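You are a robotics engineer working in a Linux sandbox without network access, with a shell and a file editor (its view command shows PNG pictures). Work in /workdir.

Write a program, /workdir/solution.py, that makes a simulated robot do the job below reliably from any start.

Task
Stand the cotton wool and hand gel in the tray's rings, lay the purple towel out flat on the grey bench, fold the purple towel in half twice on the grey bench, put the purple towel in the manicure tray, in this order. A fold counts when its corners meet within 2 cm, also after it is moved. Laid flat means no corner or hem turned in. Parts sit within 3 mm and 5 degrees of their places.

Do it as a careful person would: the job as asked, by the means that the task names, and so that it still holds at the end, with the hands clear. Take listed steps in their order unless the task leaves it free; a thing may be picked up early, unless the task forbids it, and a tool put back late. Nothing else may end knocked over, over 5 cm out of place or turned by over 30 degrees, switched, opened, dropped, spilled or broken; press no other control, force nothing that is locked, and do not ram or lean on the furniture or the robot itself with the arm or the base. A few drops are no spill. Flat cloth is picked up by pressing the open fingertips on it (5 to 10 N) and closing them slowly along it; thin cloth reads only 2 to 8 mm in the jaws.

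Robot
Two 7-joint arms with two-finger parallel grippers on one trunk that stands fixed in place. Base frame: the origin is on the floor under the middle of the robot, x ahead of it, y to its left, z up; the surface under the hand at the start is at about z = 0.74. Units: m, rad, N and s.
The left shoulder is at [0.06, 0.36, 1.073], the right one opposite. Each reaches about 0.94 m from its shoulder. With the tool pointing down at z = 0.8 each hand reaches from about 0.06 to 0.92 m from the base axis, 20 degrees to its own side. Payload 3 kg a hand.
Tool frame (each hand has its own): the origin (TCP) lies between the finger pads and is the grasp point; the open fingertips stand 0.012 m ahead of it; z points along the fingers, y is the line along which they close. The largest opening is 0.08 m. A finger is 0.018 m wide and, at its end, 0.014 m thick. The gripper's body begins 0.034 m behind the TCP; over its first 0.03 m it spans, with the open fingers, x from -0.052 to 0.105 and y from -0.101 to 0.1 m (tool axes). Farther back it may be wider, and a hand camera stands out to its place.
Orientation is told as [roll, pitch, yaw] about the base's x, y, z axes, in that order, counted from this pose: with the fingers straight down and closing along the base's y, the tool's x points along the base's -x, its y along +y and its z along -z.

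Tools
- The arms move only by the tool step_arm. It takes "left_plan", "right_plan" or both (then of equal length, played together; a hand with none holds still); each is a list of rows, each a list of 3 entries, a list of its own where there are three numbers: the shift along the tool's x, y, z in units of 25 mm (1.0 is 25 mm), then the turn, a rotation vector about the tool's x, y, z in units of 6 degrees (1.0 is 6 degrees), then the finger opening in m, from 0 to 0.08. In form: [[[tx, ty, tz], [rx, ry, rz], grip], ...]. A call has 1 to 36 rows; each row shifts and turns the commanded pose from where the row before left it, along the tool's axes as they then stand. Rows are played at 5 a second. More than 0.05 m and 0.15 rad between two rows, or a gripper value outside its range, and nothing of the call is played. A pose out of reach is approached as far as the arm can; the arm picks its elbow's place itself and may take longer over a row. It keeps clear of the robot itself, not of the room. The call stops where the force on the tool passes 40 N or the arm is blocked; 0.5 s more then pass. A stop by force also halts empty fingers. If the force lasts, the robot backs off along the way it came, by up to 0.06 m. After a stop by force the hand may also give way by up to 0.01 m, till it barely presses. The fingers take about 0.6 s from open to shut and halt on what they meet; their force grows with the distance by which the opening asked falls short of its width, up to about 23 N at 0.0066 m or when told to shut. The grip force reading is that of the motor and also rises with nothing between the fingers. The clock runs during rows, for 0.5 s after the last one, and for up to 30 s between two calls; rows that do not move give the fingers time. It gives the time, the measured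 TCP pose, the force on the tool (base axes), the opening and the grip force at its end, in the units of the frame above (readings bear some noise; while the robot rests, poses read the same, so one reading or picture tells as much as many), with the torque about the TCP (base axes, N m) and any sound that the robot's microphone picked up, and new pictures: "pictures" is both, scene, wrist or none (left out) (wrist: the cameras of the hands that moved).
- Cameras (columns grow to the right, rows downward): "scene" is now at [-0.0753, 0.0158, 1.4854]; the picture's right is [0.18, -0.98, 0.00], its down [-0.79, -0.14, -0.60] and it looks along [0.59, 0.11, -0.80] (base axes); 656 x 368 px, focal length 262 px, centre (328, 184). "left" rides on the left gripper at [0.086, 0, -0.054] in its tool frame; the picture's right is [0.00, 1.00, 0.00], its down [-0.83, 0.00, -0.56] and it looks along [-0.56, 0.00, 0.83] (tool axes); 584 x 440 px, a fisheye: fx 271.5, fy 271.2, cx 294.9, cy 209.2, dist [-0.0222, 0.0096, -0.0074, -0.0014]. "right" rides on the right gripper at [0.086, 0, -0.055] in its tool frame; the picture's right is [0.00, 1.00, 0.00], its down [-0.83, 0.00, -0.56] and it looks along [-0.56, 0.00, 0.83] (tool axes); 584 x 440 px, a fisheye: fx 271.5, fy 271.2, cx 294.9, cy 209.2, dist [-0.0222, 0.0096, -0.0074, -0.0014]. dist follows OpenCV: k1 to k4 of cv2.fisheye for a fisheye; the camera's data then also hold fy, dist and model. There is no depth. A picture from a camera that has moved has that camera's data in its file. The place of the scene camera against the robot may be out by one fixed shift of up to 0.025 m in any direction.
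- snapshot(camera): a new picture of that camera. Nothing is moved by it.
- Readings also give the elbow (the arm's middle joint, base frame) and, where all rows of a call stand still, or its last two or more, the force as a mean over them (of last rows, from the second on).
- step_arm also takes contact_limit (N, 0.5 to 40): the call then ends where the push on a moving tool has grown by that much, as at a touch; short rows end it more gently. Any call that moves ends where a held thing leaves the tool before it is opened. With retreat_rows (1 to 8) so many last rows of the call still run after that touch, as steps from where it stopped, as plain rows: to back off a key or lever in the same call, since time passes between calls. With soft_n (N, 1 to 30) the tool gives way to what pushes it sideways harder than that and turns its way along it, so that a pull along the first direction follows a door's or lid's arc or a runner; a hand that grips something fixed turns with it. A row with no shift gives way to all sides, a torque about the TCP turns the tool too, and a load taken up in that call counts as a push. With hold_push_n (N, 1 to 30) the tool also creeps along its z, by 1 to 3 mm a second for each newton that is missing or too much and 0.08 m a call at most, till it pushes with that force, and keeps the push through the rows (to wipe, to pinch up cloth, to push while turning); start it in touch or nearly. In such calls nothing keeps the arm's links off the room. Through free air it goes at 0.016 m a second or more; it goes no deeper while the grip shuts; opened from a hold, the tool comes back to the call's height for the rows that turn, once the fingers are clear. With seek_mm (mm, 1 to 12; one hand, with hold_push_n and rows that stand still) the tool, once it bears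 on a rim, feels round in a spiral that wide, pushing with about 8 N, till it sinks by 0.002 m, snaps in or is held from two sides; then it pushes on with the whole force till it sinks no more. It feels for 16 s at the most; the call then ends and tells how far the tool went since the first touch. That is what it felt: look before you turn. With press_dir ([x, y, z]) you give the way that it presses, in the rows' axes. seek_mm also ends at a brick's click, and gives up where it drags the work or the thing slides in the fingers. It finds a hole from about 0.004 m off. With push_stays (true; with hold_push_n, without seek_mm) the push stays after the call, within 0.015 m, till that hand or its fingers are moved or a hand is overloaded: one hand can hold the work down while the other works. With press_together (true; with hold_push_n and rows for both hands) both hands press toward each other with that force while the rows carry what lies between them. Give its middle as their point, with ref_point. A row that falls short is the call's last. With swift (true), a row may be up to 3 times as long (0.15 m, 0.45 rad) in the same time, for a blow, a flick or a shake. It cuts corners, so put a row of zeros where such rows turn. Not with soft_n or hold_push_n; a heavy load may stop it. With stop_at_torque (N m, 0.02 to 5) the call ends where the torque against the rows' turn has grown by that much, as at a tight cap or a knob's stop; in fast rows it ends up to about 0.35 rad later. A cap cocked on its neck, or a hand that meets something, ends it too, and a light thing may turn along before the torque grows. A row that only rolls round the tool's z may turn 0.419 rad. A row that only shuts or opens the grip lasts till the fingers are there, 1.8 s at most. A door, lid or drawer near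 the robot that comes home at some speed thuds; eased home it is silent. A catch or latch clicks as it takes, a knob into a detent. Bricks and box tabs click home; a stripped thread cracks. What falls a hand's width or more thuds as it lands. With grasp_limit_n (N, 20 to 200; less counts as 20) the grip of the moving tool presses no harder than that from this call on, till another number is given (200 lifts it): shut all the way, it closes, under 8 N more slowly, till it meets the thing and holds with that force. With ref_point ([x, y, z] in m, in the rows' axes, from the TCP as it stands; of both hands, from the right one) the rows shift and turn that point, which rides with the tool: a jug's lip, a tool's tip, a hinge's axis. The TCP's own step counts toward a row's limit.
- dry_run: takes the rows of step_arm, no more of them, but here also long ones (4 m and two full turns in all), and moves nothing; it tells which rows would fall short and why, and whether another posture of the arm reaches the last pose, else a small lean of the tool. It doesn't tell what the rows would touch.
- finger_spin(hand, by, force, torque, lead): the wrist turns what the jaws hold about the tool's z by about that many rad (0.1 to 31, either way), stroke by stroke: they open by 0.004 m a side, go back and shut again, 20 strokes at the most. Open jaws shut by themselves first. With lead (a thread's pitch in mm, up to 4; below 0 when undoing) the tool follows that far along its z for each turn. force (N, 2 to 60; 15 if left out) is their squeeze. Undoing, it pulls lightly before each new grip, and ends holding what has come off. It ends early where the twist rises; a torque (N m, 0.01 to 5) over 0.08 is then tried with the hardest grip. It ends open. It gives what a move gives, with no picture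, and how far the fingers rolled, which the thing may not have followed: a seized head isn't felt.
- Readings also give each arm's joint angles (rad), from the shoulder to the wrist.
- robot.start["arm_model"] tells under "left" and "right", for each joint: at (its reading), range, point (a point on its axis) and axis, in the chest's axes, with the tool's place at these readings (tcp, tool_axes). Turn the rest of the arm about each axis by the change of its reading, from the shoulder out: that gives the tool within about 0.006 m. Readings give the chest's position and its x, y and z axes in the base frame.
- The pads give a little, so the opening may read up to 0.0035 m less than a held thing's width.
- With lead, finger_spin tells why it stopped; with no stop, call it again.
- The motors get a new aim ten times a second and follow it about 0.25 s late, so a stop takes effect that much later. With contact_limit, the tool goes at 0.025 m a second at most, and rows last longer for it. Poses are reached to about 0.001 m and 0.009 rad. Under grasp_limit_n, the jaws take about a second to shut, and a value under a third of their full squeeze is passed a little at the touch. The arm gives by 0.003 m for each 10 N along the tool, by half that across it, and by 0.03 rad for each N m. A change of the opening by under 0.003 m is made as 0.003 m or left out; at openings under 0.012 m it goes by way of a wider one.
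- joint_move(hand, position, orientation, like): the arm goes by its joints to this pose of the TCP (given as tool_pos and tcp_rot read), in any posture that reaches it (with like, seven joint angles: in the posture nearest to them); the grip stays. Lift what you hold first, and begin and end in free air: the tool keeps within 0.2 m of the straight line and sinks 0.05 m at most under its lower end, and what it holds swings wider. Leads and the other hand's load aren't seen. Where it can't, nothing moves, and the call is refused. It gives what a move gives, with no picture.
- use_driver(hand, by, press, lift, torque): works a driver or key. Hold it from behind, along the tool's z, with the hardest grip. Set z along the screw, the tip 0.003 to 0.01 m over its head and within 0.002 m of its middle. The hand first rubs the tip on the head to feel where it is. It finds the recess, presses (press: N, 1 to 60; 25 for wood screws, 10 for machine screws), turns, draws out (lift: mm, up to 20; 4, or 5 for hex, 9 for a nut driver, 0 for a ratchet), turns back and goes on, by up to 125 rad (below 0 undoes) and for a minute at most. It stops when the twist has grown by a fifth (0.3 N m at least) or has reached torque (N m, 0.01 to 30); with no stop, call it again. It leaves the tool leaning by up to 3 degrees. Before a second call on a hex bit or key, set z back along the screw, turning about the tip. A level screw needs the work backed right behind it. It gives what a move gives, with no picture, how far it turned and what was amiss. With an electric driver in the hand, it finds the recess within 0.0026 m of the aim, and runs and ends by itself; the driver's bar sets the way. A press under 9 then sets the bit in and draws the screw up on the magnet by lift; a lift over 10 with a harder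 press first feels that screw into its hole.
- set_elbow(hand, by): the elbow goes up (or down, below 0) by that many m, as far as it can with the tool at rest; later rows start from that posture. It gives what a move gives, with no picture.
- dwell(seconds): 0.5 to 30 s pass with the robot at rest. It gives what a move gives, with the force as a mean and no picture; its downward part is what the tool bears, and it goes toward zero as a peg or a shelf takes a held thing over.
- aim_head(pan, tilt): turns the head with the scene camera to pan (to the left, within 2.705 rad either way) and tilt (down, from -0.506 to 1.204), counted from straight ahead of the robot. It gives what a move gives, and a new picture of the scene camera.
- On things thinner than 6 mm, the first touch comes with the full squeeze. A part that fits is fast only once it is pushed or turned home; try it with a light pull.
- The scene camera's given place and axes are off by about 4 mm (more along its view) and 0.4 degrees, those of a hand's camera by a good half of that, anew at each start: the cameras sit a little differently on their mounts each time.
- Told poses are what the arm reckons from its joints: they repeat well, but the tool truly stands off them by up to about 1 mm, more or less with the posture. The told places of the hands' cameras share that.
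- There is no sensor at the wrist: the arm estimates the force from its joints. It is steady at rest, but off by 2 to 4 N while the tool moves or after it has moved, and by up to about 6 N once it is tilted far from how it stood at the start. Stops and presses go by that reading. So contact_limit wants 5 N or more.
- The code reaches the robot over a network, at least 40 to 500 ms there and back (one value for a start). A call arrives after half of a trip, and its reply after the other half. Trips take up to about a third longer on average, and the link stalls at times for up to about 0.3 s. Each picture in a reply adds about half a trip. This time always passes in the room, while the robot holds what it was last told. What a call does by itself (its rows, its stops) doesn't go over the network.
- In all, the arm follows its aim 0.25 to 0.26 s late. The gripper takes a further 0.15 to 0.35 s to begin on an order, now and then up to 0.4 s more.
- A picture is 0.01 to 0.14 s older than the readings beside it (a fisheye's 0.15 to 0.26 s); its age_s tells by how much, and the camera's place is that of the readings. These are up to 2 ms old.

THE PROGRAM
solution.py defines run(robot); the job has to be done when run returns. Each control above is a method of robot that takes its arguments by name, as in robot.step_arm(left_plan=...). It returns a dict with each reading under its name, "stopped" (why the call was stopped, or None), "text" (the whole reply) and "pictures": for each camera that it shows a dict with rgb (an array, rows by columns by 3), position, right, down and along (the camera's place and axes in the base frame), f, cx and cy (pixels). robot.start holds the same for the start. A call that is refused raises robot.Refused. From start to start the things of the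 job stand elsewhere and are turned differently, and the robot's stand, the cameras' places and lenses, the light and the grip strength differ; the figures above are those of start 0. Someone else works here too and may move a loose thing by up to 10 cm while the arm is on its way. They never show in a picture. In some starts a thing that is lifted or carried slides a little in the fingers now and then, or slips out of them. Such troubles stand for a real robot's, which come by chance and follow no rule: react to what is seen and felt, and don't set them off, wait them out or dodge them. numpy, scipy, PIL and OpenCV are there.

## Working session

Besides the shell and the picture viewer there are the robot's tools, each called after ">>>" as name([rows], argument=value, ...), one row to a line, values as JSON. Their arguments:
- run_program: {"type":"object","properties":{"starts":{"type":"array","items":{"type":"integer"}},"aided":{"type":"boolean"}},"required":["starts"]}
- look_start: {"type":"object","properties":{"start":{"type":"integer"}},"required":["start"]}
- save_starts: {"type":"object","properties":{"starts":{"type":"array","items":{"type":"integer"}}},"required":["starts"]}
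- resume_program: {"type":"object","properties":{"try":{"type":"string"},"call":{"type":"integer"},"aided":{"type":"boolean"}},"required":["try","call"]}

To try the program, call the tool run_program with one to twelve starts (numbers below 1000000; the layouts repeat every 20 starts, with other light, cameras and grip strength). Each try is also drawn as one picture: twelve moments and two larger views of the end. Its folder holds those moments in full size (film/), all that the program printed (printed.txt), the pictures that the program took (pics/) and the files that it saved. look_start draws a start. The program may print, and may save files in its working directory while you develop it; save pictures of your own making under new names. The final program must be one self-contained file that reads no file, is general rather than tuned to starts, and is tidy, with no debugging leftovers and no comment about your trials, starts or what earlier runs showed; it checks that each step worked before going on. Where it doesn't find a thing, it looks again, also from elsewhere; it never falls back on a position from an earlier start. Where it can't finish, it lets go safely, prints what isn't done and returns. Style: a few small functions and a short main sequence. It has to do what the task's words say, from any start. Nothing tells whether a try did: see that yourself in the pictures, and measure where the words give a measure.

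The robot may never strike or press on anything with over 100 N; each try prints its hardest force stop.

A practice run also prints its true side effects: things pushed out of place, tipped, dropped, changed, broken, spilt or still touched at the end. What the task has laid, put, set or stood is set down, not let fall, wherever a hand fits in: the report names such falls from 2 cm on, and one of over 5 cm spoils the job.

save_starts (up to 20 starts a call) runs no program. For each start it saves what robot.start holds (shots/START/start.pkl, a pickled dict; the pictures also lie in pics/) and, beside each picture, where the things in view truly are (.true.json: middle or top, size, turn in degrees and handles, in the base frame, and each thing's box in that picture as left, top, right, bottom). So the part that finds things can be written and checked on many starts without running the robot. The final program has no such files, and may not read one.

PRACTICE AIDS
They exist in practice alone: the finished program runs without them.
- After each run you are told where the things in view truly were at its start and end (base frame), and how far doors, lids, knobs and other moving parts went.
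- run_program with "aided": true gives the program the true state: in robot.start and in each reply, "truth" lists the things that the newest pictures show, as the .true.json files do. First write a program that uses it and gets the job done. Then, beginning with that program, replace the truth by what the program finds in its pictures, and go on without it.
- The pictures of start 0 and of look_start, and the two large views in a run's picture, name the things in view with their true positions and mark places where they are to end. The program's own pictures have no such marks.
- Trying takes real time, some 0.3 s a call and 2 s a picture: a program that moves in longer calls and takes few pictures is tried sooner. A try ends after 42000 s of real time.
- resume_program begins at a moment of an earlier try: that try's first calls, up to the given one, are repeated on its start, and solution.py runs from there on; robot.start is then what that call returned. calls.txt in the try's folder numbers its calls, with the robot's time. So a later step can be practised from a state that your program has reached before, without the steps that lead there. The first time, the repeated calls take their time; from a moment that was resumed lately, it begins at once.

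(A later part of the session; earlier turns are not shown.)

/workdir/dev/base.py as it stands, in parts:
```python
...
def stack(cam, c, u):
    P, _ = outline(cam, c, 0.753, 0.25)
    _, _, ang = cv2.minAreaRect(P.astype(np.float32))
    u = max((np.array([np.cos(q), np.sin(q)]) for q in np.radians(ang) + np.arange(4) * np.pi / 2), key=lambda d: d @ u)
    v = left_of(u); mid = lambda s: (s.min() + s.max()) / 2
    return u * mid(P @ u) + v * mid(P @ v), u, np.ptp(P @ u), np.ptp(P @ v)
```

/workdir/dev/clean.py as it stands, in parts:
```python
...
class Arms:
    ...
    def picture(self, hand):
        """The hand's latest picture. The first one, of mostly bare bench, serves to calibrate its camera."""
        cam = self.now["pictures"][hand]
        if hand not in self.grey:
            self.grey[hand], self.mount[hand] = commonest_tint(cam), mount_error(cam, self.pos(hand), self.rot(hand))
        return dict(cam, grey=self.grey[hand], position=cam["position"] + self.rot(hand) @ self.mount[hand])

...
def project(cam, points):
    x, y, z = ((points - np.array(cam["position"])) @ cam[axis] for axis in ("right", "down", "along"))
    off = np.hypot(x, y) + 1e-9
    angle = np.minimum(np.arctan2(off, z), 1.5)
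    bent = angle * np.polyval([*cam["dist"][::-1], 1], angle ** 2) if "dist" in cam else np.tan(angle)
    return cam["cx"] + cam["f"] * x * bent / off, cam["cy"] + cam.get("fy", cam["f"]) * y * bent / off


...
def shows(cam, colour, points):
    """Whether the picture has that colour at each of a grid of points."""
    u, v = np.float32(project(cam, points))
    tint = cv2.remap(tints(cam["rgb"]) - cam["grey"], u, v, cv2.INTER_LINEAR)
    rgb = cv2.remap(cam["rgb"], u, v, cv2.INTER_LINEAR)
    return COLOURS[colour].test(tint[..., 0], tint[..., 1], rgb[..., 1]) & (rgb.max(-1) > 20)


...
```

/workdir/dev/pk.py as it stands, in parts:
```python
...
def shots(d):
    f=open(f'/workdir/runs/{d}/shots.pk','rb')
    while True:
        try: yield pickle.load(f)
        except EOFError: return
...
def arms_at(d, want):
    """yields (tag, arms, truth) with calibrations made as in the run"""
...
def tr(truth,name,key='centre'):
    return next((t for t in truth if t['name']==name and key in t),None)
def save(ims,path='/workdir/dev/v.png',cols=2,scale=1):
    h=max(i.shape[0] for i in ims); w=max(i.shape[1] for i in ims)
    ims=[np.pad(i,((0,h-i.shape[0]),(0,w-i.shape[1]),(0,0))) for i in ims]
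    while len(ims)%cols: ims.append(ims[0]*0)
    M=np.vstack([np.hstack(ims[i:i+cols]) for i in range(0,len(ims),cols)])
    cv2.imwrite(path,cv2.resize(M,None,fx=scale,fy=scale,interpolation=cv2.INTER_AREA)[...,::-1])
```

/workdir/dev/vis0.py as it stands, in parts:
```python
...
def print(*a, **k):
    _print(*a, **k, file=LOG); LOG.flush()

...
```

```bash
cd /workdir
cat > dev/t26.py <<'E'
exec(open('/workdir/dev/pk.py').read())
for tag,p,T,rd in shots('027_start192'):
    n=int(tag.split()[0])
    if n in (1,13,14,15,16,23,33,43,53,63,73,83,88): print(tag,np.round(rd['left_tool_pos'],2),rd['left_joint angles'],np.round(rd['left_elbow'],2))
ims=[]
for d in ('027_start192','027_start198','027_start200'):
  for tag,A,T in arms_at(d,lambda t:t.split()[0]=='13'):
    cam=A.picture('left'); t=tr(T,'cotton wool jar'); c=np.array(t['centre'])
    l=np.arange(-.07,.07,.001); g=np.stack(np.broadcast_arrays(c[0]+l,c[1]+l[:,None],0.78),-1); u,v=np.float32(project(cam,g))
    im=cv2.remap(cam['rgb'],u,v,cv2.INTER_CUBIC); m=np.uint8(shows(cam,'gold',g))*255
    ims+=[im,np.dstack([m]*3)]
save(ims,cols=6,scale=1.6)
E
python3 dev/t26.py; grep -A3 "STOP 84" runs/027_start192/log.txt | cut -c1-200; python3 dev/L.py 027 towel 193 197 206 | sed 's/free_lane[^|]*|//; s/ blunt[^|]*|/|/g' | cut -c1-700
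```

```text
1 survey [0.53 0.35 1.06] [-0.005, 0.012, 0.031, 2.044, 0.012, 1.482, 0.023] [0.15 0.36 1.39]
13 survey [0.54 0.34 1.06] [-1.78, -0.353, 1.689, 1.974, 0.29, 1.539, -0.223] [0.17 0.26 1.37]
14 survey [0.42 0.42 1.06] [-1.246, -0.555, 0.991, 2.358, 0.3, 1.504, -0.497] [0.09 0.22 1.37]
15 survey [0.69 0.42 1.05] [-2.601, -0.822, 2.119, 1.208, 0.522, 1.826, -0.41] [0.32 0.29 1.26]
16 survey [0.54 0.14 1.06] [-1.768, -0.4, 1.991, 1.799, 0.433, 1.6, 0.098] [0.16 0.22 1.35]
23 survey [0.54 0.34 1.06] [-1.299, 0.375, 1.456, 1.969, -0.284, 1.541, 0.293] [0.17 0.46 1.36]
33 survey [0.54 0.34 1.06] [-1.318, 0.534, 1.538, 1.957, -0.408, 1.595, 0.41] [0.18 0.5  1.34]
43 survey [0.54 0.34 1.06] [-1.319, 0.681, 1.602, 1.948, -0.52, 1.648, 0.497] [0.19 0.53 1.32]
53 survey [0.54 0.34 1.06] [-1.306, 0.808, 1.646, 1.937, -0.607, 1.707, 0.574] [0.2  0.55 1.3 ]
63 survey [0.54 0.34 1.06] [-1.288, 0.918, 1.689, 1.925, -0.684, 1.768, 0.642] [0.21 0.57 1.27]
73 survey [0.54 0.34 1.06] [-1.269, 1.028, 1.728, 1.915, -0.752, 1.831, 0.705] [0.22 0.59 1.25]
83 survey [0.54 0.34 1.06] [-1.241, 1.124, 1.765, 1.899, -0.819, 1.895, 0.754] [0.23 0.6  1.22]
88 survey [0.69 0.42 1.06] [-0.812, 1.098, 1.449, 1.155, -0.944, 2.033, 0.377] [0.32 0.51 1.21]
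  STOP 84 survey the arm was blocked
85 224s let_go cot(465 238 770 t90) han(403 467 784 t0) man(466 263 750 t0)
90 237s let_go cot(465 238 770 t90) han(403 467 784 t0) man(466 263 750 t0)
  STOP 92 survey the arm was blocked
start193 44  50 pinch o 46 72 | 54 FLAT open 1.00 top 10 z 3 4 3 10 | 55 as T size 442 279 deg -6| 60 pinch o 46 48 | 63 F1 top 25 near -13 -6 far 11 -11 | 64 as T size 462 140 deg -3| 67 o 83 | 70 F2 top 48 z 12 22 3 7 MAX 15 -7 -14, -14 -2, -2 -10 | 71 as T size 234 146 deg -2 | 73 stk 561 -126 deg -0 size 264 147 | 77 SLIDE top 47 z 12 22 3 7 MAX 15 -8 -13, -14 0, -3 -9 | 78 stk 637 102 deg -5 size 263 146 | 81 o 145 | 84 DRAW top 51 z 18 24 7 13 MAX 10 -4 -8, 3 -5, -1 -10 | 86 stk 331 108 deg 2 size 258 154 | END 224s cot(497 246 778) han(377 249 788) man(433 148 750) top 51 z 18 24 7 13 MAX 10 -4 -8, 3 -5, -1 -10
start197 72  78 pinch o 42 45 | 82 FLAT open 0.99 top 16 z 5 4 3 7 | 83 as T size 439 278 deg 0| 88 pinch o 28 67 | 91 F1 top 24 near -10 -2 far 8 -9 | 92 as T size 458 138 deg 1| 95 o 62 | 98 F2 top 43 z 19 25 3 13 MAX 13 -13 3, -13 4, -5 0 | 99 as T size 228 142 deg 1 | 101 stk 536 -88 deg 1 size 252 143 | 105 SLIDE top 41 z 19 24 3 13 MAX 15 -14 6, -13 6, -5 1 | 106 stk 678 246 deg -4 size 252 145 | 109 o 129 | 112 DRAW top 43 z 23 28 7 17 MAX 12 -11 6, -7 3, -3 1 | 114 stk 365 243 deg 2 size 250 152 | END 318s cot(416 102 778) han(536 101 788) man(476 200 750) top 43 z 23 28 7 17 MAX 12 -11 6, -7 3, -3 1
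start206 40  46 pinch o 37 71 | 50 FLAT open 1.00 top 15 z 5 4 3 6 | 51 as T size 441 278 deg 4| 56 pinch o 48 71 | 59 F1 top 25 near -7 -7 far 5 -6 | 60 as T size 458 141 deg 5| 63 o 85 | 66 F2 top 45 z 13 24 3 9 MAX 16 -15 -2, -15 -7, -11 -7 | 67 as T size 234 147 deg 6 | 69 stk 531 -148 deg 8 size 256 146 | 73 SLIDE top 44 z 13 23 3 9 MAX 16 -15 2, -16 -4, -12 -5 | 74 stk 759 127 deg -4 size 260 147 | 77 o 150 | 80 DRAW top 47 z 15 25 7 13 MAX 17 -13 3, -3 -2, -16 -6 | 82 stk 450 116 deg 0 size 249 151 | END 220s cot(614 264 778) han(495 262 788) man(557 162 750) top 47 z 15 25 7 13 MAX 17 -13 3, -3 -2, -16 -6
```

View /workdir/dev/v.png

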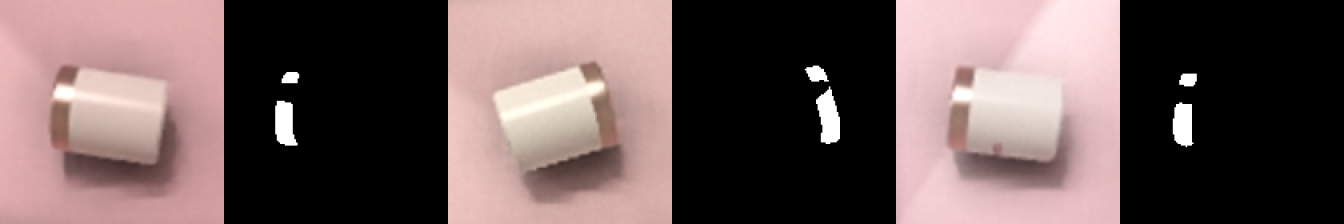

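```bash
cd /workdir && cat dev/mk.sh && wc -l dev/p*.py && cat dev/p1_geo.py dev/p2_arms.py
```

```text
cd /workdir; cat dev/p1_geo.py dev/p2_arms.py dev/p3_see.py dev/p4_stand.py dev/p5_towel.py dev/p6_main.py > dev/clean.py
if [ "$1" = clean ]; then cp dev/clean.py solution.py; else cat dev/clean.py dev/wrap.py $1 > solution.py; fi; python3 -m py_compile solution.py && wc -l solution.py
  100 dev/p1_geo.py
   87 dev/p2_arms.py
  171 dev/p3_see.py
  197 dev/p4_stand.py
  223 dev/p5_towel.py
   45 dev/p6_main.py
   26 dev/pk.py
  849 total
"""Stands the cotton wool and the hand gel in the tray's rings, then lays the towel out, folds it twice and stows it.

Places are in the base frame, in metres. Points with two numbers lie in the plane of the bench.
"""
from collections import namedtuple
from contextlib import suppress
from itertools import permutations, takewhile

import cv2
import numpy as np
from scipy.interpolate import interp1d
from scipy.ndimage import gaussian_filter1d, maximum_filter1d
from scipy.optimize import least_squares
from scipy.spatial.transform import Rotation

# The robot
HANDS = ("left", "right")
SHOULDER = {"left": np.array([0.06, 0.36, 1.073]), "right": np.array([0.06, -0.36, 1.073])}
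MID_YAW = {"left": np.radians(-50), "right": np.radians(75)}
PARKED = {"left": ([0.48, 0.36, 0.96], -0.6), "right": ([0.48, -0.48, 1.0], 1.2)}
CAMERA = np.array([0.086, 0.0, -0.054])
PAD = np.array([-0.0013, 0.046, 0.0054])
FINGERTIP, OPEN, SHUT = 0.012, 0.08, 0.0
X, Y, UP = np.array([1.0, 0.0]), np.array([0.0, 1.0]), np.array([0.0, 0.0, 1.0])

# The things. A Band is the coloured part of a round thing: its radius and the heights of its ends over the foot.
Band = namedtuple("Band", "colour radius low high")
Thing = namedtuple("Thing", "name colour height hold band ring ring_place")
JAR = Thing("cotton wool", "gold", 0.068, 0.042,
            Band("shiny gold", 0.026, 0.054, 0.068), Band("thin gold", 0.031, 0.0, 0.014), (-0.101, 0.06))
GEL = Thing("hand gel", "blue", 0.088, 0.059,
            Band("blue", 0.016, 0.0, 0.068), Band("thin gold", 0.022, 0.0, 0.014), (-0.101, -0.06))
BENCH, BENCH_FRONT, TRAY_FLOOR, TRAY_RIM = 0.74, 0.27, 0.744, 0.76
TRAY_SIZE, WELL_SIZE, WELL_PLACE = np.array([0.29, 0.33]), np.array([0.192, 0.32]), (0.043, 0.0)
TOWEL_LENGTH, TOWEL_WIDTH = 0.435, 0.275
CLEAR = 0.86  # with the tool this high, the fingers pass over all that stands on the bench


class Setback(Exception):
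    """Something didn't go as meant: let go, look again and try anew."""


# ---------------------------------------------------------------- geometry

def unit(v):
    return np.asarray(v, float) / np.linalg.norm(v)


def left_of(v):
    return np.array([-v[1], v[0]])


def heading(v):
    return np.arctan2(v[1], v[0])


def toward(angle):
    return np.array([np.cos(angle), np.sin(angle)])


def distance(a, b):
    return np.linalg.norm(np.subtract(a[:2], b[:2]))


def at(p, z):
    return np.array([p[0], p[1], z])


def axes(yaw=0.0, pitch=0.0, roll=0.0):
    """The tool's axes, as columns."""
    return Rotation.from_euler("xyz", [roll, pitch, yaw]).as_matrix() @ np.diag([-1.0, 1.0, -1.0])


def leaned(R, way, angle):
    """The axes R, tipped so that the fingers point by that angle toward way."""
    return Rotation.from_rotvec(np.cross(-UP, at(unit(way[:2]), 0)) * angle).as_matrix() @ R


def jaws_along(way, near_yaw):
    """Fingers down and closing along way: of the two yaws that do so, the one nearer to near_yaw."""
    return axes((heading(way) - near_yaw) % np.pi + near_yaw - np.pi / 2)


def nearer_hand(p):
    return min(HANDS, key=lambda hand: distance(p, SHOULDER[hand]))


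def stretch(hand, p, R):
    """How far the wrist is from the shoulder at this pose."""
    out = at(p - SHOULDER[hand], 0)
    out = unit(out - R[:, 2] * (out @ R[:, 2]))
    return np.linalg.norm(p - 0.207 * R[:, 2] - 0.088 * out - SHOULDER[hand])


def reachable(hand, p, R, way=None, least=0.245):
    """The pose at p that leans least from R, to or from way, and leaves the elbow within its range."""
    way = p - SHOULDER[hand] if way is None else way
    options = [leaned(R, way, sign * angle) for angle in np.arange(0, 0.71, 0.025) for sign in (1, -1)]
    return p, min(options, key=lambda S: max(0, least - stretch(hand, p, S), stretch(hand, p, S) - 0.705))


# ---------------------------------------------------------------- the arms

def split_yaw(hand, R):
    """The yaw of R, within that hand's range, and the lean that is left."""
    yaw = (heading(R[:, 1]) - MID_YAW[hand] + np.pi / 2) % (2 * np.pi) + MID_YAW[hand] - np.pi
    return yaw, Rotation.from_matrix(axes(yaw).T @ R).as_rotvec()


class Arms:
    """The robot with its latest readings. A pose is (place, axes, grip); what is None or left out stays as it was."""

    def __init__(self, robot):
        self.robot, self.now = robot, robot.start
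        self.grip = dict.fromkeys(HANDS, OPEN)
        self.grey, self.mount = {}, {}

    def pos(self, hand):
        return np.array(self.now[hand + "_tool_pos"])

    def rot(self, hand):
        return axes(*self.now[hand + "_tcp_rot"][::-1])

    def opening(self, hand):
        return self.now[hand + "_opening"]

    def picture(self, hand):
        """The hand's latest picture. The first one, of mostly bare bench, serves to calibrate its camera."""
        cam = self.now["pictures"][hand]
        if hand not in self.grey:
            self.grey[hand], self.mount[hand] = commonest_tint(cam), mount_error(cam, self.pos(hand), self.rot(hand))
        return dict(cam, grey=self.grey[hand], position=cam["position"] + self.rot(hand) @ self.mount[hand])

    def rows(self, hand, poses):
        p, R, rows = self.pos(hand), self.rot(hand), []
        for q, S, grip in poses:
            turn = Rotation.from_matrix(R.T @ S).as_rotvec()
            rows.append([(R.T @ (q - p) / 0.025).tolist(), (turn / np.radians(6)).tolist(), float(grip)])
            p, R = q, S
        return rows

    def play(self, paths, **options):
        """Plays a pose a row. Only a call with a contact limit may be stopped; gives whether it was."""
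        for i in range(0, max(map(len, paths.values())), 36):
            part = {hand: path[i:i + 36] for hand, path in paths.items()}
            self.now = self.robot.step_arm(**{h + "_plan": self.rows(h, part[h]) for h in part}, **options)
            self.grip.update({hand: path[-1][2] for hand, path in part.items()})
            if self.now["stopped"] and "contact_limit" in options:
                return True
            if self.now["stopped"] or any(np.linalg.norm(self.pos(h) - part[h][-1][0]) > 0.025 for h in part):
                raise Setback(self.now["stopped"] or "a pose is out of reach")
        return False

    def move(self, goals, speed=0.23, ease=1, rest=0, **options):
        """Takes the hands through their lists of poses, in step, then rests for some rows."""
        marks, grips = {}, {}
        for hand, poses in goals.items():
            way = [(self.pos(hand), self.rot(hand), self.grip[hand])]
            for pose in poses:
                way.append([old if new is None else new for old, new in zip(way[-1], (*pose, None, None))])
            marks[hand] = np.array([np.hstack([p, *split_yaw(hand, R)]) for p, R, _ in way])
            grips[hand] = [grip for _, _, grip in way]
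        steps = np.diff(list(marks.values()), axis=1)
        shift, turn = np.linalg.norm(steps[..., :3], axis=2), np.abs(steps[..., 3]) + np.linalg.norm(steps[..., 4:], axis=2)
        ends = np.r_[0, np.cumsum(np.maximum(shift * 5 / speed, turn / 0.135).max(0) + 1e-3)]
        count = int(np.ceil(ends[-1]))
        times = np.cumsum(np.convolve(np.ones(count), np.ones(ease) / ease)) / count * ends[-1]
        times = np.r_[times, [ends[-1]] * rest] - 1e-9
        paths = {hand: [(row[:3], axes(row[3]) @ Rotation.from_rotvec(row[4:]).as_matrix(), grips[hand][leg])
                        for row, leg in zip(interp1d(ends, marks[hand], axis=0)(times), np.searchsorted(ends, times))]
                 for hand in goals}
        return self.play(paths, **options)

    def travel(self, goals, **options):
        """Takes the hands up, over and down to one pose each. A hand without one is parked."""
        ways = {}
        for hand, (place, yaw) in PARKED.items():
            p, R, *grip = goals.get(hand, (np.array(place), axes(yaw)))
            up, over = (at(q, max(q[2], CLEAR)) for q in (self.pos(hand), p))
            ways[hand] = [reachable(hand, up, self.rot(hand)), (*reachable(hand, over, R), *grip), (p, R)]
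        self.move(ways, **options)

    def look(self, hand, eye, yaw=0.0, pitch=0.4):
        """A picture from the hand's camera at eye."""
        R = axes(yaw, pitch)
        self.travel({hand: (*reachable(hand, eye - R @ CAMERA, R), OPEN)}, rest=2, pictures="wrist")
        return self.picture(hand)
```

```bash
cd /workdir && cat dev/p3_see.py dev/p4_stand.py
```

```text
# ---------------------------------------------------------------- pictures

# A colour is told by r = log(red / green) and b = log(blue / green), counted from the bench's grey, and by the green.
# Its patches are tidied in steps: a size over 0 closes gaps of that width, one under 0 removes what is thinner.
Colour = namedtuple("Colour", "test tidying")
COLOURS = {
    "pink": Colour(lambda r, b, green: (r + b > 0.1) & (r > 0.04) & (b < 0.16), [-0.015]),
    "gold": Colour(lambda r, b, green: (r - b > 0.09) & (b < 0), [-0.01]),
    "thin gold": Colour(lambda r, b, green: (r - b > 0.09) & (b < 0), [-0.0015]),
    "shiny gold": Colour(lambda r, b, green: (r - b > 0.09) & (b < 0) | (green > 178) & ((r < 0.06) | (b < 0.02)), [-0.01]),
    "blue": Colour(lambda r, b, green: (r < -0.15) & (b > 0.03), [-0.002, 0.03]),
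    "purple": Colour(lambda r, b, green: (b > 0.23) & (r > 0.04), [-0.003, 0.003]),
    "vivid": Colour(lambda r, b, green: np.hypot(r, b) > 0.3, [-0.008]),
}


def project(cam, points):
    x, y, z = ((points - np.array(cam["position"])) @ cam[axis] for axis in ("right", "down", "along"))
    off = np.hypot(x, y) + 1e-9
    angle = np.minimum(np.arctan2(off, z), 1.5)
    bent = angle * np.polyval([*cam["dist"][::-1], 1], angle ** 2) if "dist" in cam else np.tan(angle)
    return cam["cx"] + cam["f"] * x * bent / off, cam["cy"] + cam.get("fy", cam["f"]) * y * bent / off


def tints(rgb):
    light = np.log(cv2.GaussianBlur(rgb.astype(np.float32), (0, 0), 0.8) + 5)
    return light[..., ::2] - light[..., 1:2]


def commonest_tint(cam):
    tint = tints(cam["rgb"])[cam["rgb"][..., 1] > 60]
    counts, reds, blues = np.histogram2d(*tint.T, bins=80, range=[(-0.4, 0.4)] * 2)
    i, j = np.unravel_index(cv2.GaussianBlur(counts, (0, 0), 1.5).argmax(), counts.shape)
    return np.float32([reds[i], blues[j]]) + 0.005


def mount_error(cam, p, R):
    """How far a hand's camera sits from its told place, in tool axes, judged by the open hand's black pads."""
    pads = p + np.array([PAD, PAD * [1, -1, 1]]) @ R.T
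    light, seen = cv2.GaussianBlur(cam["rgb"][..., 1], (0, 0), 1), []
    for u, v in np.int32(project(cam, pads)).T:
        window = light[v - 50:v + 50, u - 45:u + 45]
        dark = np.uint8(window <= np.sqrt(np.percentile(window, 8) * np.median(window)))
        _, _, stats, middles = cv2.connectedComponentsWithStats(cv2.morphologyEx(dark, cv2.MORPH_OPEN, np.ones((5, 5))))
        seen.append(middles[1 + stats[1:, cv2.CC_STAT_AREA].argmax()] + [u - 45, v - 50])
    fit = least_squares(lambda shift: np.ravel(np.transpose(project(cam, pads - R @ shift)) - seen), np.zeros(3))
    return fit.x if np.abs(fit.fun).max() < 2.5 and np.abs(fit.x).max() < 0.01 else np.zeros(3)


def shows(cam, colour, points):
    """Whether the picture has that colour at each of a grid of points."""
    u, v = np.float32(project(cam, points))
    tint = cv2.remap(tints(cam["rgb"]) - cam["grey"], u, v, cv2.INTER_LINEAR)
    rgb = cv2.remap(cam["rgb"], u, v, cv2.INTER_LINEAR)
    return COLOURS[colour].test(tint[..., 0], tint[..., 1], rgb[..., 1]) & (rgb.max(-1) > 20)


def whiteness(cam, points):
    """The mean brightness at a grid of points, with the tray's pink counted as dark."""
    green = cv2.remap(cam["rgb"], *np.float32(project(cam, points)), cv2.INTER_LINEAR)[..., 1]
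    return np.mean(green * ~shows(cam, "pink", points))


def area(outline):
    return cv2.contourArea(np.float32(outline), oriented=True)


def patches(cam, colour, centre, z, half=0.4, step=0.001):
    """The anticlockwise outlines of a colour's patches as they fall on the plane at height z, largest first."""
    line = np.arange(-half, half, step)
    grid = np.stack(np.broadcast_arrays(centre[0] + line, centre[1] + line[:, None], z), -1)
    mask = np.uint8(shows(cam, colour, grid))
    for size in COLOURS[colour].tidying:
        disc = cv2.getStructuringElement(cv2.MORPH_ELLIPSE, (round(abs(size) / step) | 1,) * 2)
        mask = cv2.morphologyEx(mask, cv2.MORPH_CLOSE if size > 0 else cv2.MORPH_OPEN, disc)
    edges = cv2.findContours(mask, cv2.RETR_CCOMP, cv2.CHAIN_APPROX_NONE)[0]
    outlines = [centre[:2] + line[edge[::-1, 0]] for edge in edges]
    return sorted((outline for outline in outlines if area(outline) > 1e-4), key=area, reverse=True)


def box(outline, way=X):
    """The least rectangle round an outline: its middle, its axis nearest to way, and its size along and across."""
    angle = np.radians(cv2.minAreaRect(np.float32(outline))[2])
    along = max((toward(angle + k * np.pi / 2) for k in range(4)), key=lambda axis: axis @ way)
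    frame = np.array([along, left_of(along)])
    low, high = (outline @ frame.T).min(0), (outline @ frame.T).max(0)
    return (low + high) / 2 @ frame, along, high - low


def fit_band(cam, band, foot):
    """The foot of the upright band that is seen close to the given one, or None."""
    eye, ways, z = np.array(cam["position"]), toward(np.arange(32) * np.pi / 16), foot[2] + band.high

    def misfit(foot, outline):
        ends = foot + np.outer([band.low, band.high], UP)
        scale = (eye[2] - z) / (eye[2] - ends[:, 2:])
        return ((eye + (ends - eye) * scale)[:, :2] @ ways + band.radius * scale).max(0) - (outline @ ways).max(0)

    for outline in patches(cam, band.colour, foot, z, 0.08, 0.0004):
        fit = least_squares(misfit, foot, args=[outline], x_scale=0.01, loss="soft_l1", f_scale=0.0005)
        if np.abs(fit.fun).mean() < 0.0016 and np.abs(fit.x - foot).max() < 0.025:
            return fit.x
    return None


Corner = namedtuple("Corner", "index tip back fore angle blunt")


def evenly(outline):
    """The outline, smoothed, with a point at every millimetre."""
    loop = gaussian_filter1d(outline, 1.2, axis=0, mode="wrap")
    loop = np.vstack([loop, loop[:1]])
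    run = np.r_[0, np.cumsum(np.linalg.norm(np.diff(loop, axis=0), axis=1))]
    return np.stack([np.interp(np.arange(0, run[-1], 0.001), run, column) for column in loop.T], -1)


def line_through(points):
    middle = points.mean(0)
    way = np.linalg.svd(points - middle, full_matrices=False)[2][0]
    return middle, way * np.sign(way @ (points[-1] - points[0]))


def meeting(line, other):
    (p, u), (q, v) = line, other
    return p + u * ((q - p) @ left_of(v)) / (u @ left_of(v))


def corners_of(outline):
    """The corners of an even, anticlockwise outline, with the ways in which its two edges leave each."""
    before, after = outline - np.roll(outline, 15, 0), np.roll(outline, -15, 0) - outline
    turn = (heading(after.T) - heading(before.T) + np.pi) % (2 * np.pi) - np.pi
    found = []
    for i in np.flatnonzero((turn > 0.7) & (turn == maximum_filter1d(turn, 31, mode="wrap"))):
        back, fore = (line_through(outline[(i + sign * np.arange(5, 32)) % len(outline)]) for sign in (-1, 1))
        tip = meeting(back, fore)
        blunt = np.linalg.norm(outline - tip, axis=1).min()
        found.append(Corner(i, tip, back[1], fore[1], np.arccos(back[1] @ fore[1]), blunt))
    return found


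def rectangle(outline):
    """Where the outline's four sides meet: near left, near right, far right, far left."""
    middle, along, size = box(outline)
    sides = []
    for k in range(4):
        out = toward(heading(along) + (k + 1) * np.pi / 2)
        reach, span = (outline - middle) @ out, (outline - middle) @ left_of(out)
        sides.append(line_through(outline[(reach > reach.max() - 0.03) & (np.abs(span) < span.max() - 0.025)]))
    return np.array([meeting(sides[k], sides[(k + 1) % 4]) for k in range(4)])


class Tray(namedtuple("Tray", "middle way")):
    """The tray's middle, and the way from its rings to its well."""

    def place(self, offset):
        return self.middle + np.asarray(offset) @ [self.way, left_of(self.way)]

    def covers(self, p, margin):
        return np.all(np.abs([self.way, left_of(self.way)] @ (p - self.middle)) < TRAY_SIZE / 2 + margin)


def tray_in(cam):
    ring_side = np.stack(np.mgrid[-0.135:-0.065:0.002, -0.1:0.1:0.002], -1)
    for outline in patches(cam, "pink", cam["position"], TRAY_RIM):
        middle, way, size = box(outline)
        if np.abs(np.sort(size) - TRAY_SIZE).max() < 0.015:
            way = way if size[0] < size[1] else left_of(way)
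            return max((Tray(middle, way), Tray(middle, -way)),
                       key=lambda tray: shows(cam, "gold", np.insert(tray.place(ring_side), 2, TRAY_RIM, -1)).sum())
    return None


# ---------------------------------------------------------------- finding things

VANTAGES = np.array([(0.0, 0.0), (-0.12, 0.08), (0.15, 0.08), (0.0, -0.2)])


def rough_place(arms, hand, colour):
    """Where the head's camera showed a large patch of that colour, or else the place under the hand."""
    cam = arms.robot.start["pictures"]["scene"]
    seen = patches(dict(cam, grey=commonest_tint(cam)), colour, 0.55 * X, TRAY_RIM, 0.7, 0.003)
    seen = [outline for outline in seen if area(outline) > 0.015 and np.ptp(outline, axis=0).max() < 0.5]
    return box(seen[0])[0] if seen else arms.pos(hand)[:2]


def thing_in(cam, thing, near):
    """The rough place of the small patch of the thing's colour that is closest to near."""
    seen = patches(cam, thing.colour, near, BENCH + (thing.band.low + thing.band.high) / 2)
    places = [outline.mean(0) for outline in seen if area(outline) > 0.7 * thing.band.radius ** 2
              and np.ptp(outline, axis=0).max() < 0.1 and outline[:, 0].min() > BENCH_FRONT]
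    return min(places, key=lambda place: distance(place, near), default=None)


def survey(arms, near, things=()):
    """Finds the tray, and the rough places of the things, from one vantage after another."""
    tray, places = None, dict.fromkeys(things)
    for offset in VANTAGES:
        cam = arms.look("left", at(near + offset + [0.02, 0.08], BENCH + 0.4))
        tray = tray or tray_in(cam)
        near = tray.middle if tray else near
        places = {thing: thing_in(cam, thing, near) if place is None else place for thing, place in places.items()}
        if tray and all(place is not None for place in places.values()):
            return tray, places
    raise Setback("the tray, the cotton wool or the hand gel is not to be seen")


def look_down(arms, band, foot):
    """A close picture of a ring or a thing, from straight above."""
    return arms.look("left", foot + (band.high + 0.17) * UP, -np.pi / 2 * (foot[0] > 0.68), 0.2)


def lying_in(cam, thing, near):
    """The foot of a thing that lies on its side close to near, and the way from there to its top."""
    band = thing.band
    length, z = band.high - band.low, BENCH + band.radius
    for outline in patches(cam, thing.colour, near, z + 0.002, 0.08, 0.0005):
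        middle, way, size = box(outline)
        if (size[0] > size[1]) != (length > 2 * band.radius):
            way, size = left_of(way), size[::-1]
        if abs(size[0] - length) < 0.02 and abs(size[1] - 2 * band.radius) < 0.012 and size.max() > 1.3 * size.min():
            spots = np.stack(np.mgrid[length / 2 + 0.007:length / 2 + 0.018:0.001, -0.006:0.006:0.001], -1)
            white = max((way, -way), key=lambda w: whiteness(cam, np.insert(middle + spots @ [w, left_of(w)], 2, z, -1)))
            top = -white if band.low else white
            return middle - top * (band.low + band.high) / 2, top
    raise Setback(f"the {thing.name} is to be found neither standing nor lying")


# ---------------------------------------------------------------- standing things in their rings

def holding_axes(places, other):
    """Axes at which the hand's body keeps off the other thing at all these places, with as little turn as may be."""
    def merit(yaw):
        x, y = axes(yaw)[:2, :2].T @ (other - np.array(places)).T
        return min(np.max([-0.052 - x, x - 0.105, np.abs(y) - 0.1], axis=0).min(), 0.025) - 0.002 * abs(yaw)

    closest = min(places, key=lambda p: distance(p, SHOULDER["left"]))
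    return reachable("left", at(closest, 0.825), axes(max(np.radians(np.arange(-200, 50, 10)), key=merit)))[1]


def route(start, end, other):
    """Short stages from start to end that pass the other thing at a distance."""
    marks, side = [start, end], left_of(unit(end - start))
    if abs((other - start) @ side) < 0.08 and (other - start) @ (other - end) < 0:
        roomy = [p for p in (other + 0.09 * side, other - 0.09 * side) if distance(p, SHOULDER["left"]) > 0.33]
        marks.insert(1, min(roomy or [other + 0.09 * X], key=lambda p: distance(p, start) + distance(p, end)))
    return [start] + [p for a, b in zip(marks, marks[1:])
                      for p in np.linspace(a, b, int(distance(a, b) / 0.04) + 2)[1:]]


def colour_edge(arms, thing):
    """How far down the held thing's front the colour first changes: it tells a slide in the fingers."""
    drop, angle = np.mgrid[0.004:0.045:0.0005, -0.7:0.7:0.1]
    front = [thing.band.radius * np.cos(angle), thing.band.radius * np.sin(angle), thing.hold - thing.height + drop]
    points = arms.pos("left") + np.stack(front, -1) @ axes(split_yaw("left", arms.rot("left"))[0]).T
    coloured = shows(arms.picture("left"), thing.colour, points).mean(1) > 0.5
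    return drop[np.argmax(coloured != coloured[0]), 0]


def grasp(arms, thing, p):
    """Lowers the open hand to p and shuts it on the thing."""
    arms.move({"left": [(p,)]}, speed=0.08, contact_limit=10)
    if arms.pos("left")[2] > p[2] + 0.008:
        raise Setback(f"the fingers don't get round the {thing.name}")
    arms.move({"left": [(None, None, SHUT)]}, rest=4, pictures="wrist")
    if abs(arms.opening("left") - 2 * thing.band.radius) > 0.005:
        raise Setback(f"the {thing.name} is not in the fingers")


def take(arms, thing, foot, R, settled):
    """Grips the thing, after a last look at it unless it has twice been found in the same place."""
    arms.travel({"left": (foot + (thing.height + 0.045) * UP, R, OPEN)}, rest=2, pictures="wrist")
    seen = fit_band(arms.picture("left"), thing.band, foot)
    if (not settled if seen is None else distance(seen, foot) > 0.007):
        raise Setback(f"the {thing.name} has been moved")
    grasp(arms, thing, foot + thing.hold * UP)


def set_upright(arms, thing, foot, top, other, tray):
    """Picks up a thing that has fallen over, and tips it onto its foot on the free bench beyond the tray."""
    hold = max(thing.hold, 0.05)
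    start, spot = foot + hold * top, np.array([0.77, tray.middle[1] + 0.24])
    yaw = split_yaw("left", axes(heading(-top)))[0] - heading(start - SHOULDER["left"][:2]) - MID_YAW["left"]
    R = axes(heading(-top) + np.clip(yaw, -2.75, 2.75) - yaw)
    p = at(start, (TRAY_FLOOR if tray.covers(start, 0) else BENCH) + thing.band.radius + 0.002)
    arms.travel({"left": (p + 0.06 * UP, leaned(R, -top, 0.26), OPEN)})
    grasp(arms, thing, p)
    tipped = leaned(axes(np.pi), X, 1.15)
    arms.move({"left": [reachable("left", at(q, 0.812), R) for q in route(start, spot, other)]}, speed=0.12, ease=2)
    arms.move({"left": [(None, axes(np.pi)), (None, tipped)]}, ease=2)
    arms.move({"left": [(at(spot, BENCH + hold),)]}, speed=0.025, contact_limit=7)
    arms.move({"left": [(None, None, OPEN)]}, rest=3)
    arms.move({"left": [(at(spot - 0.05 * X, 0.84),), (at(spot - 0.08 * X, 0.92), axes(np.pi))]}, speed=0.1)


def carry(arms, thing, stages, tray):
    """Carries the thing just over the rim, watching it at each stage. Gives the tool's height over its foot."""
    R, width, edge, hold = arms.rot("left"), arms.opening("left"), colour_edge(arms, thing), thing.hold
    for i, stage in enumerate(stages):
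        arms.move({"left": [(at(stage, TRAY_RIM + 0.007 + hold), R)]}, speed=0.12, rest=1, pictures="wrist")
        slid = colour_edge(arms, thing) - edge
        hold = thing.hold + slid
        if abs(arms.opening("left") - width) > 0.003 or not -0.003 < slid < 0.012:
            back = list(takewhile(lambda p: tray.covers(p, 0.035), stages[i:0:-1]))
            if back and arms.opening("left") > 0.01:
                back.append(stages[i - len(back)])
                arms.move({"left": [(at(p, arms.pos("left")[2] + 0.024), R) for p in back]}, speed=0.12, ease=2)
            raise Setback(f"the {thing.name} slipped")
    return hold


def seat(arms, ring, hold):
    """Lowers the held thing into the ring under it, feeling for the hole if it meets the ring's edge."""
    arms.move({"left": [(at(ring, TRAY_FLOOR + hold - 0.001),)]}, speed=0.025, contact_limit=7)
    if arms.pos("left")[2] - hold > TRAY_FLOOR + 0.005:
        arms.now = arms.robot.step_arm(left_plan=[[[0, 0, 0], [0, 0, 0], SHUT]] * 3, hold_push_n=8, seek_mm=4)
    if arms.pos("left")[2] - hold > TRAY_FLOOR + 0.01:
        raise Setback("the ring's hole was not found")
    arms.move({"left": [(None, None, min(OPEN, arms.opening("left") + 0.025))]}, rest=3)


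def stand_things(arms):
    """Stands both things in their rings. Gives the tray as it stands once both have been seen in there."""
    tray, todo, before = Tray(rough_place(arms, "left", "pink"), X), [JAR, GEL], np.zeros(2)
    for _ in range(18):
        thing, other = todo[0], GEL if todo[0] is JAR else JAR
        try:
            tray, places = survey(arms, tray.middle, (thing, other))
            ring, rough = at(tray.place(thing.ring_place), TRAY_FLOOR), at(places[thing], BENCH)
            if distance(rough, ring) > 0.04:
                ring = fit_band(look_down(arms, thing.ring, ring), thing.ring, ring)
            cam = look_down(arms, thing.band, rough)
            foot = fit_band(cam, thing.band, rough)
            if foot is None:
                fallen = lying_in(cam, thing, rough)
                if todo == [JAR, GEL] and distance(rough, places[GEL]) < 0.18:
                    todo.reverse()  # the gel is in the hand's way
                else:
                    set_upright(arms, thing, *fallen, places[other], tray)
            elif ring is None:
                raise Setback(f"the ring of the {thing.name} is not to be seen")
            elif distance(foot, ring) < 0.011 and foot[2] < TRAY_FLOOR + 0.007:
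                todo.remove(thing)
            else:
                floor = TRAY_FLOOR if tray.covers(foot[:2], 0) else BENCH
                foot = at(foot, floor if foot[2] < floor + 0.007 else foot[2])
                settled, before = distance(foot, before) < 0.003, foot
                take(arms, thing, foot, holding_axes([foot[:2], ring[:2]], places[other]), settled)
                seat(arms, ring, carry(arms, thing, route(foot[:2], ring[:2], places[other]), tray))
        except Setback:
            let_go(arms)
        if not todo:
            return tray
    raise Setback("still out of its ring: " + ", ".join(thing.name for thing in todo))


def let_go(arms):
    """Sets down whatever is held, well in from the bench's edge, opens the fingers and lifts the hands clear."""
    def attempt(places, **options):
        with suppress(Setback):
            if places:
                arms.move({hand: [reachable(hand, p, arms.rot(hand))] for hand, p in places.items()}, **options)

    holding = [hand for hand in HANDS if arms.grip[hand] == SHUT and arms.opening(hand) > 0.0012]
    attempt({hand: np.array([0.65, arms.pos(hand)[1], CLEAR]) for hand in holding if arms.pos(hand)[2] > 0.95})
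    attempt({hand: at(arms.pos(hand), BENCH + 0.03) for hand in holding}, contact_limit=7)
    arms.move({hand: [(None, None, OPEN)] for hand in HANDS}, rest=3)
    attempt({hand: at(arms.pos(hand), CLEAR + 0.02) for hand in HANDS if arms.pos(hand)[2] < CLEAR}, speed=0.1)
```

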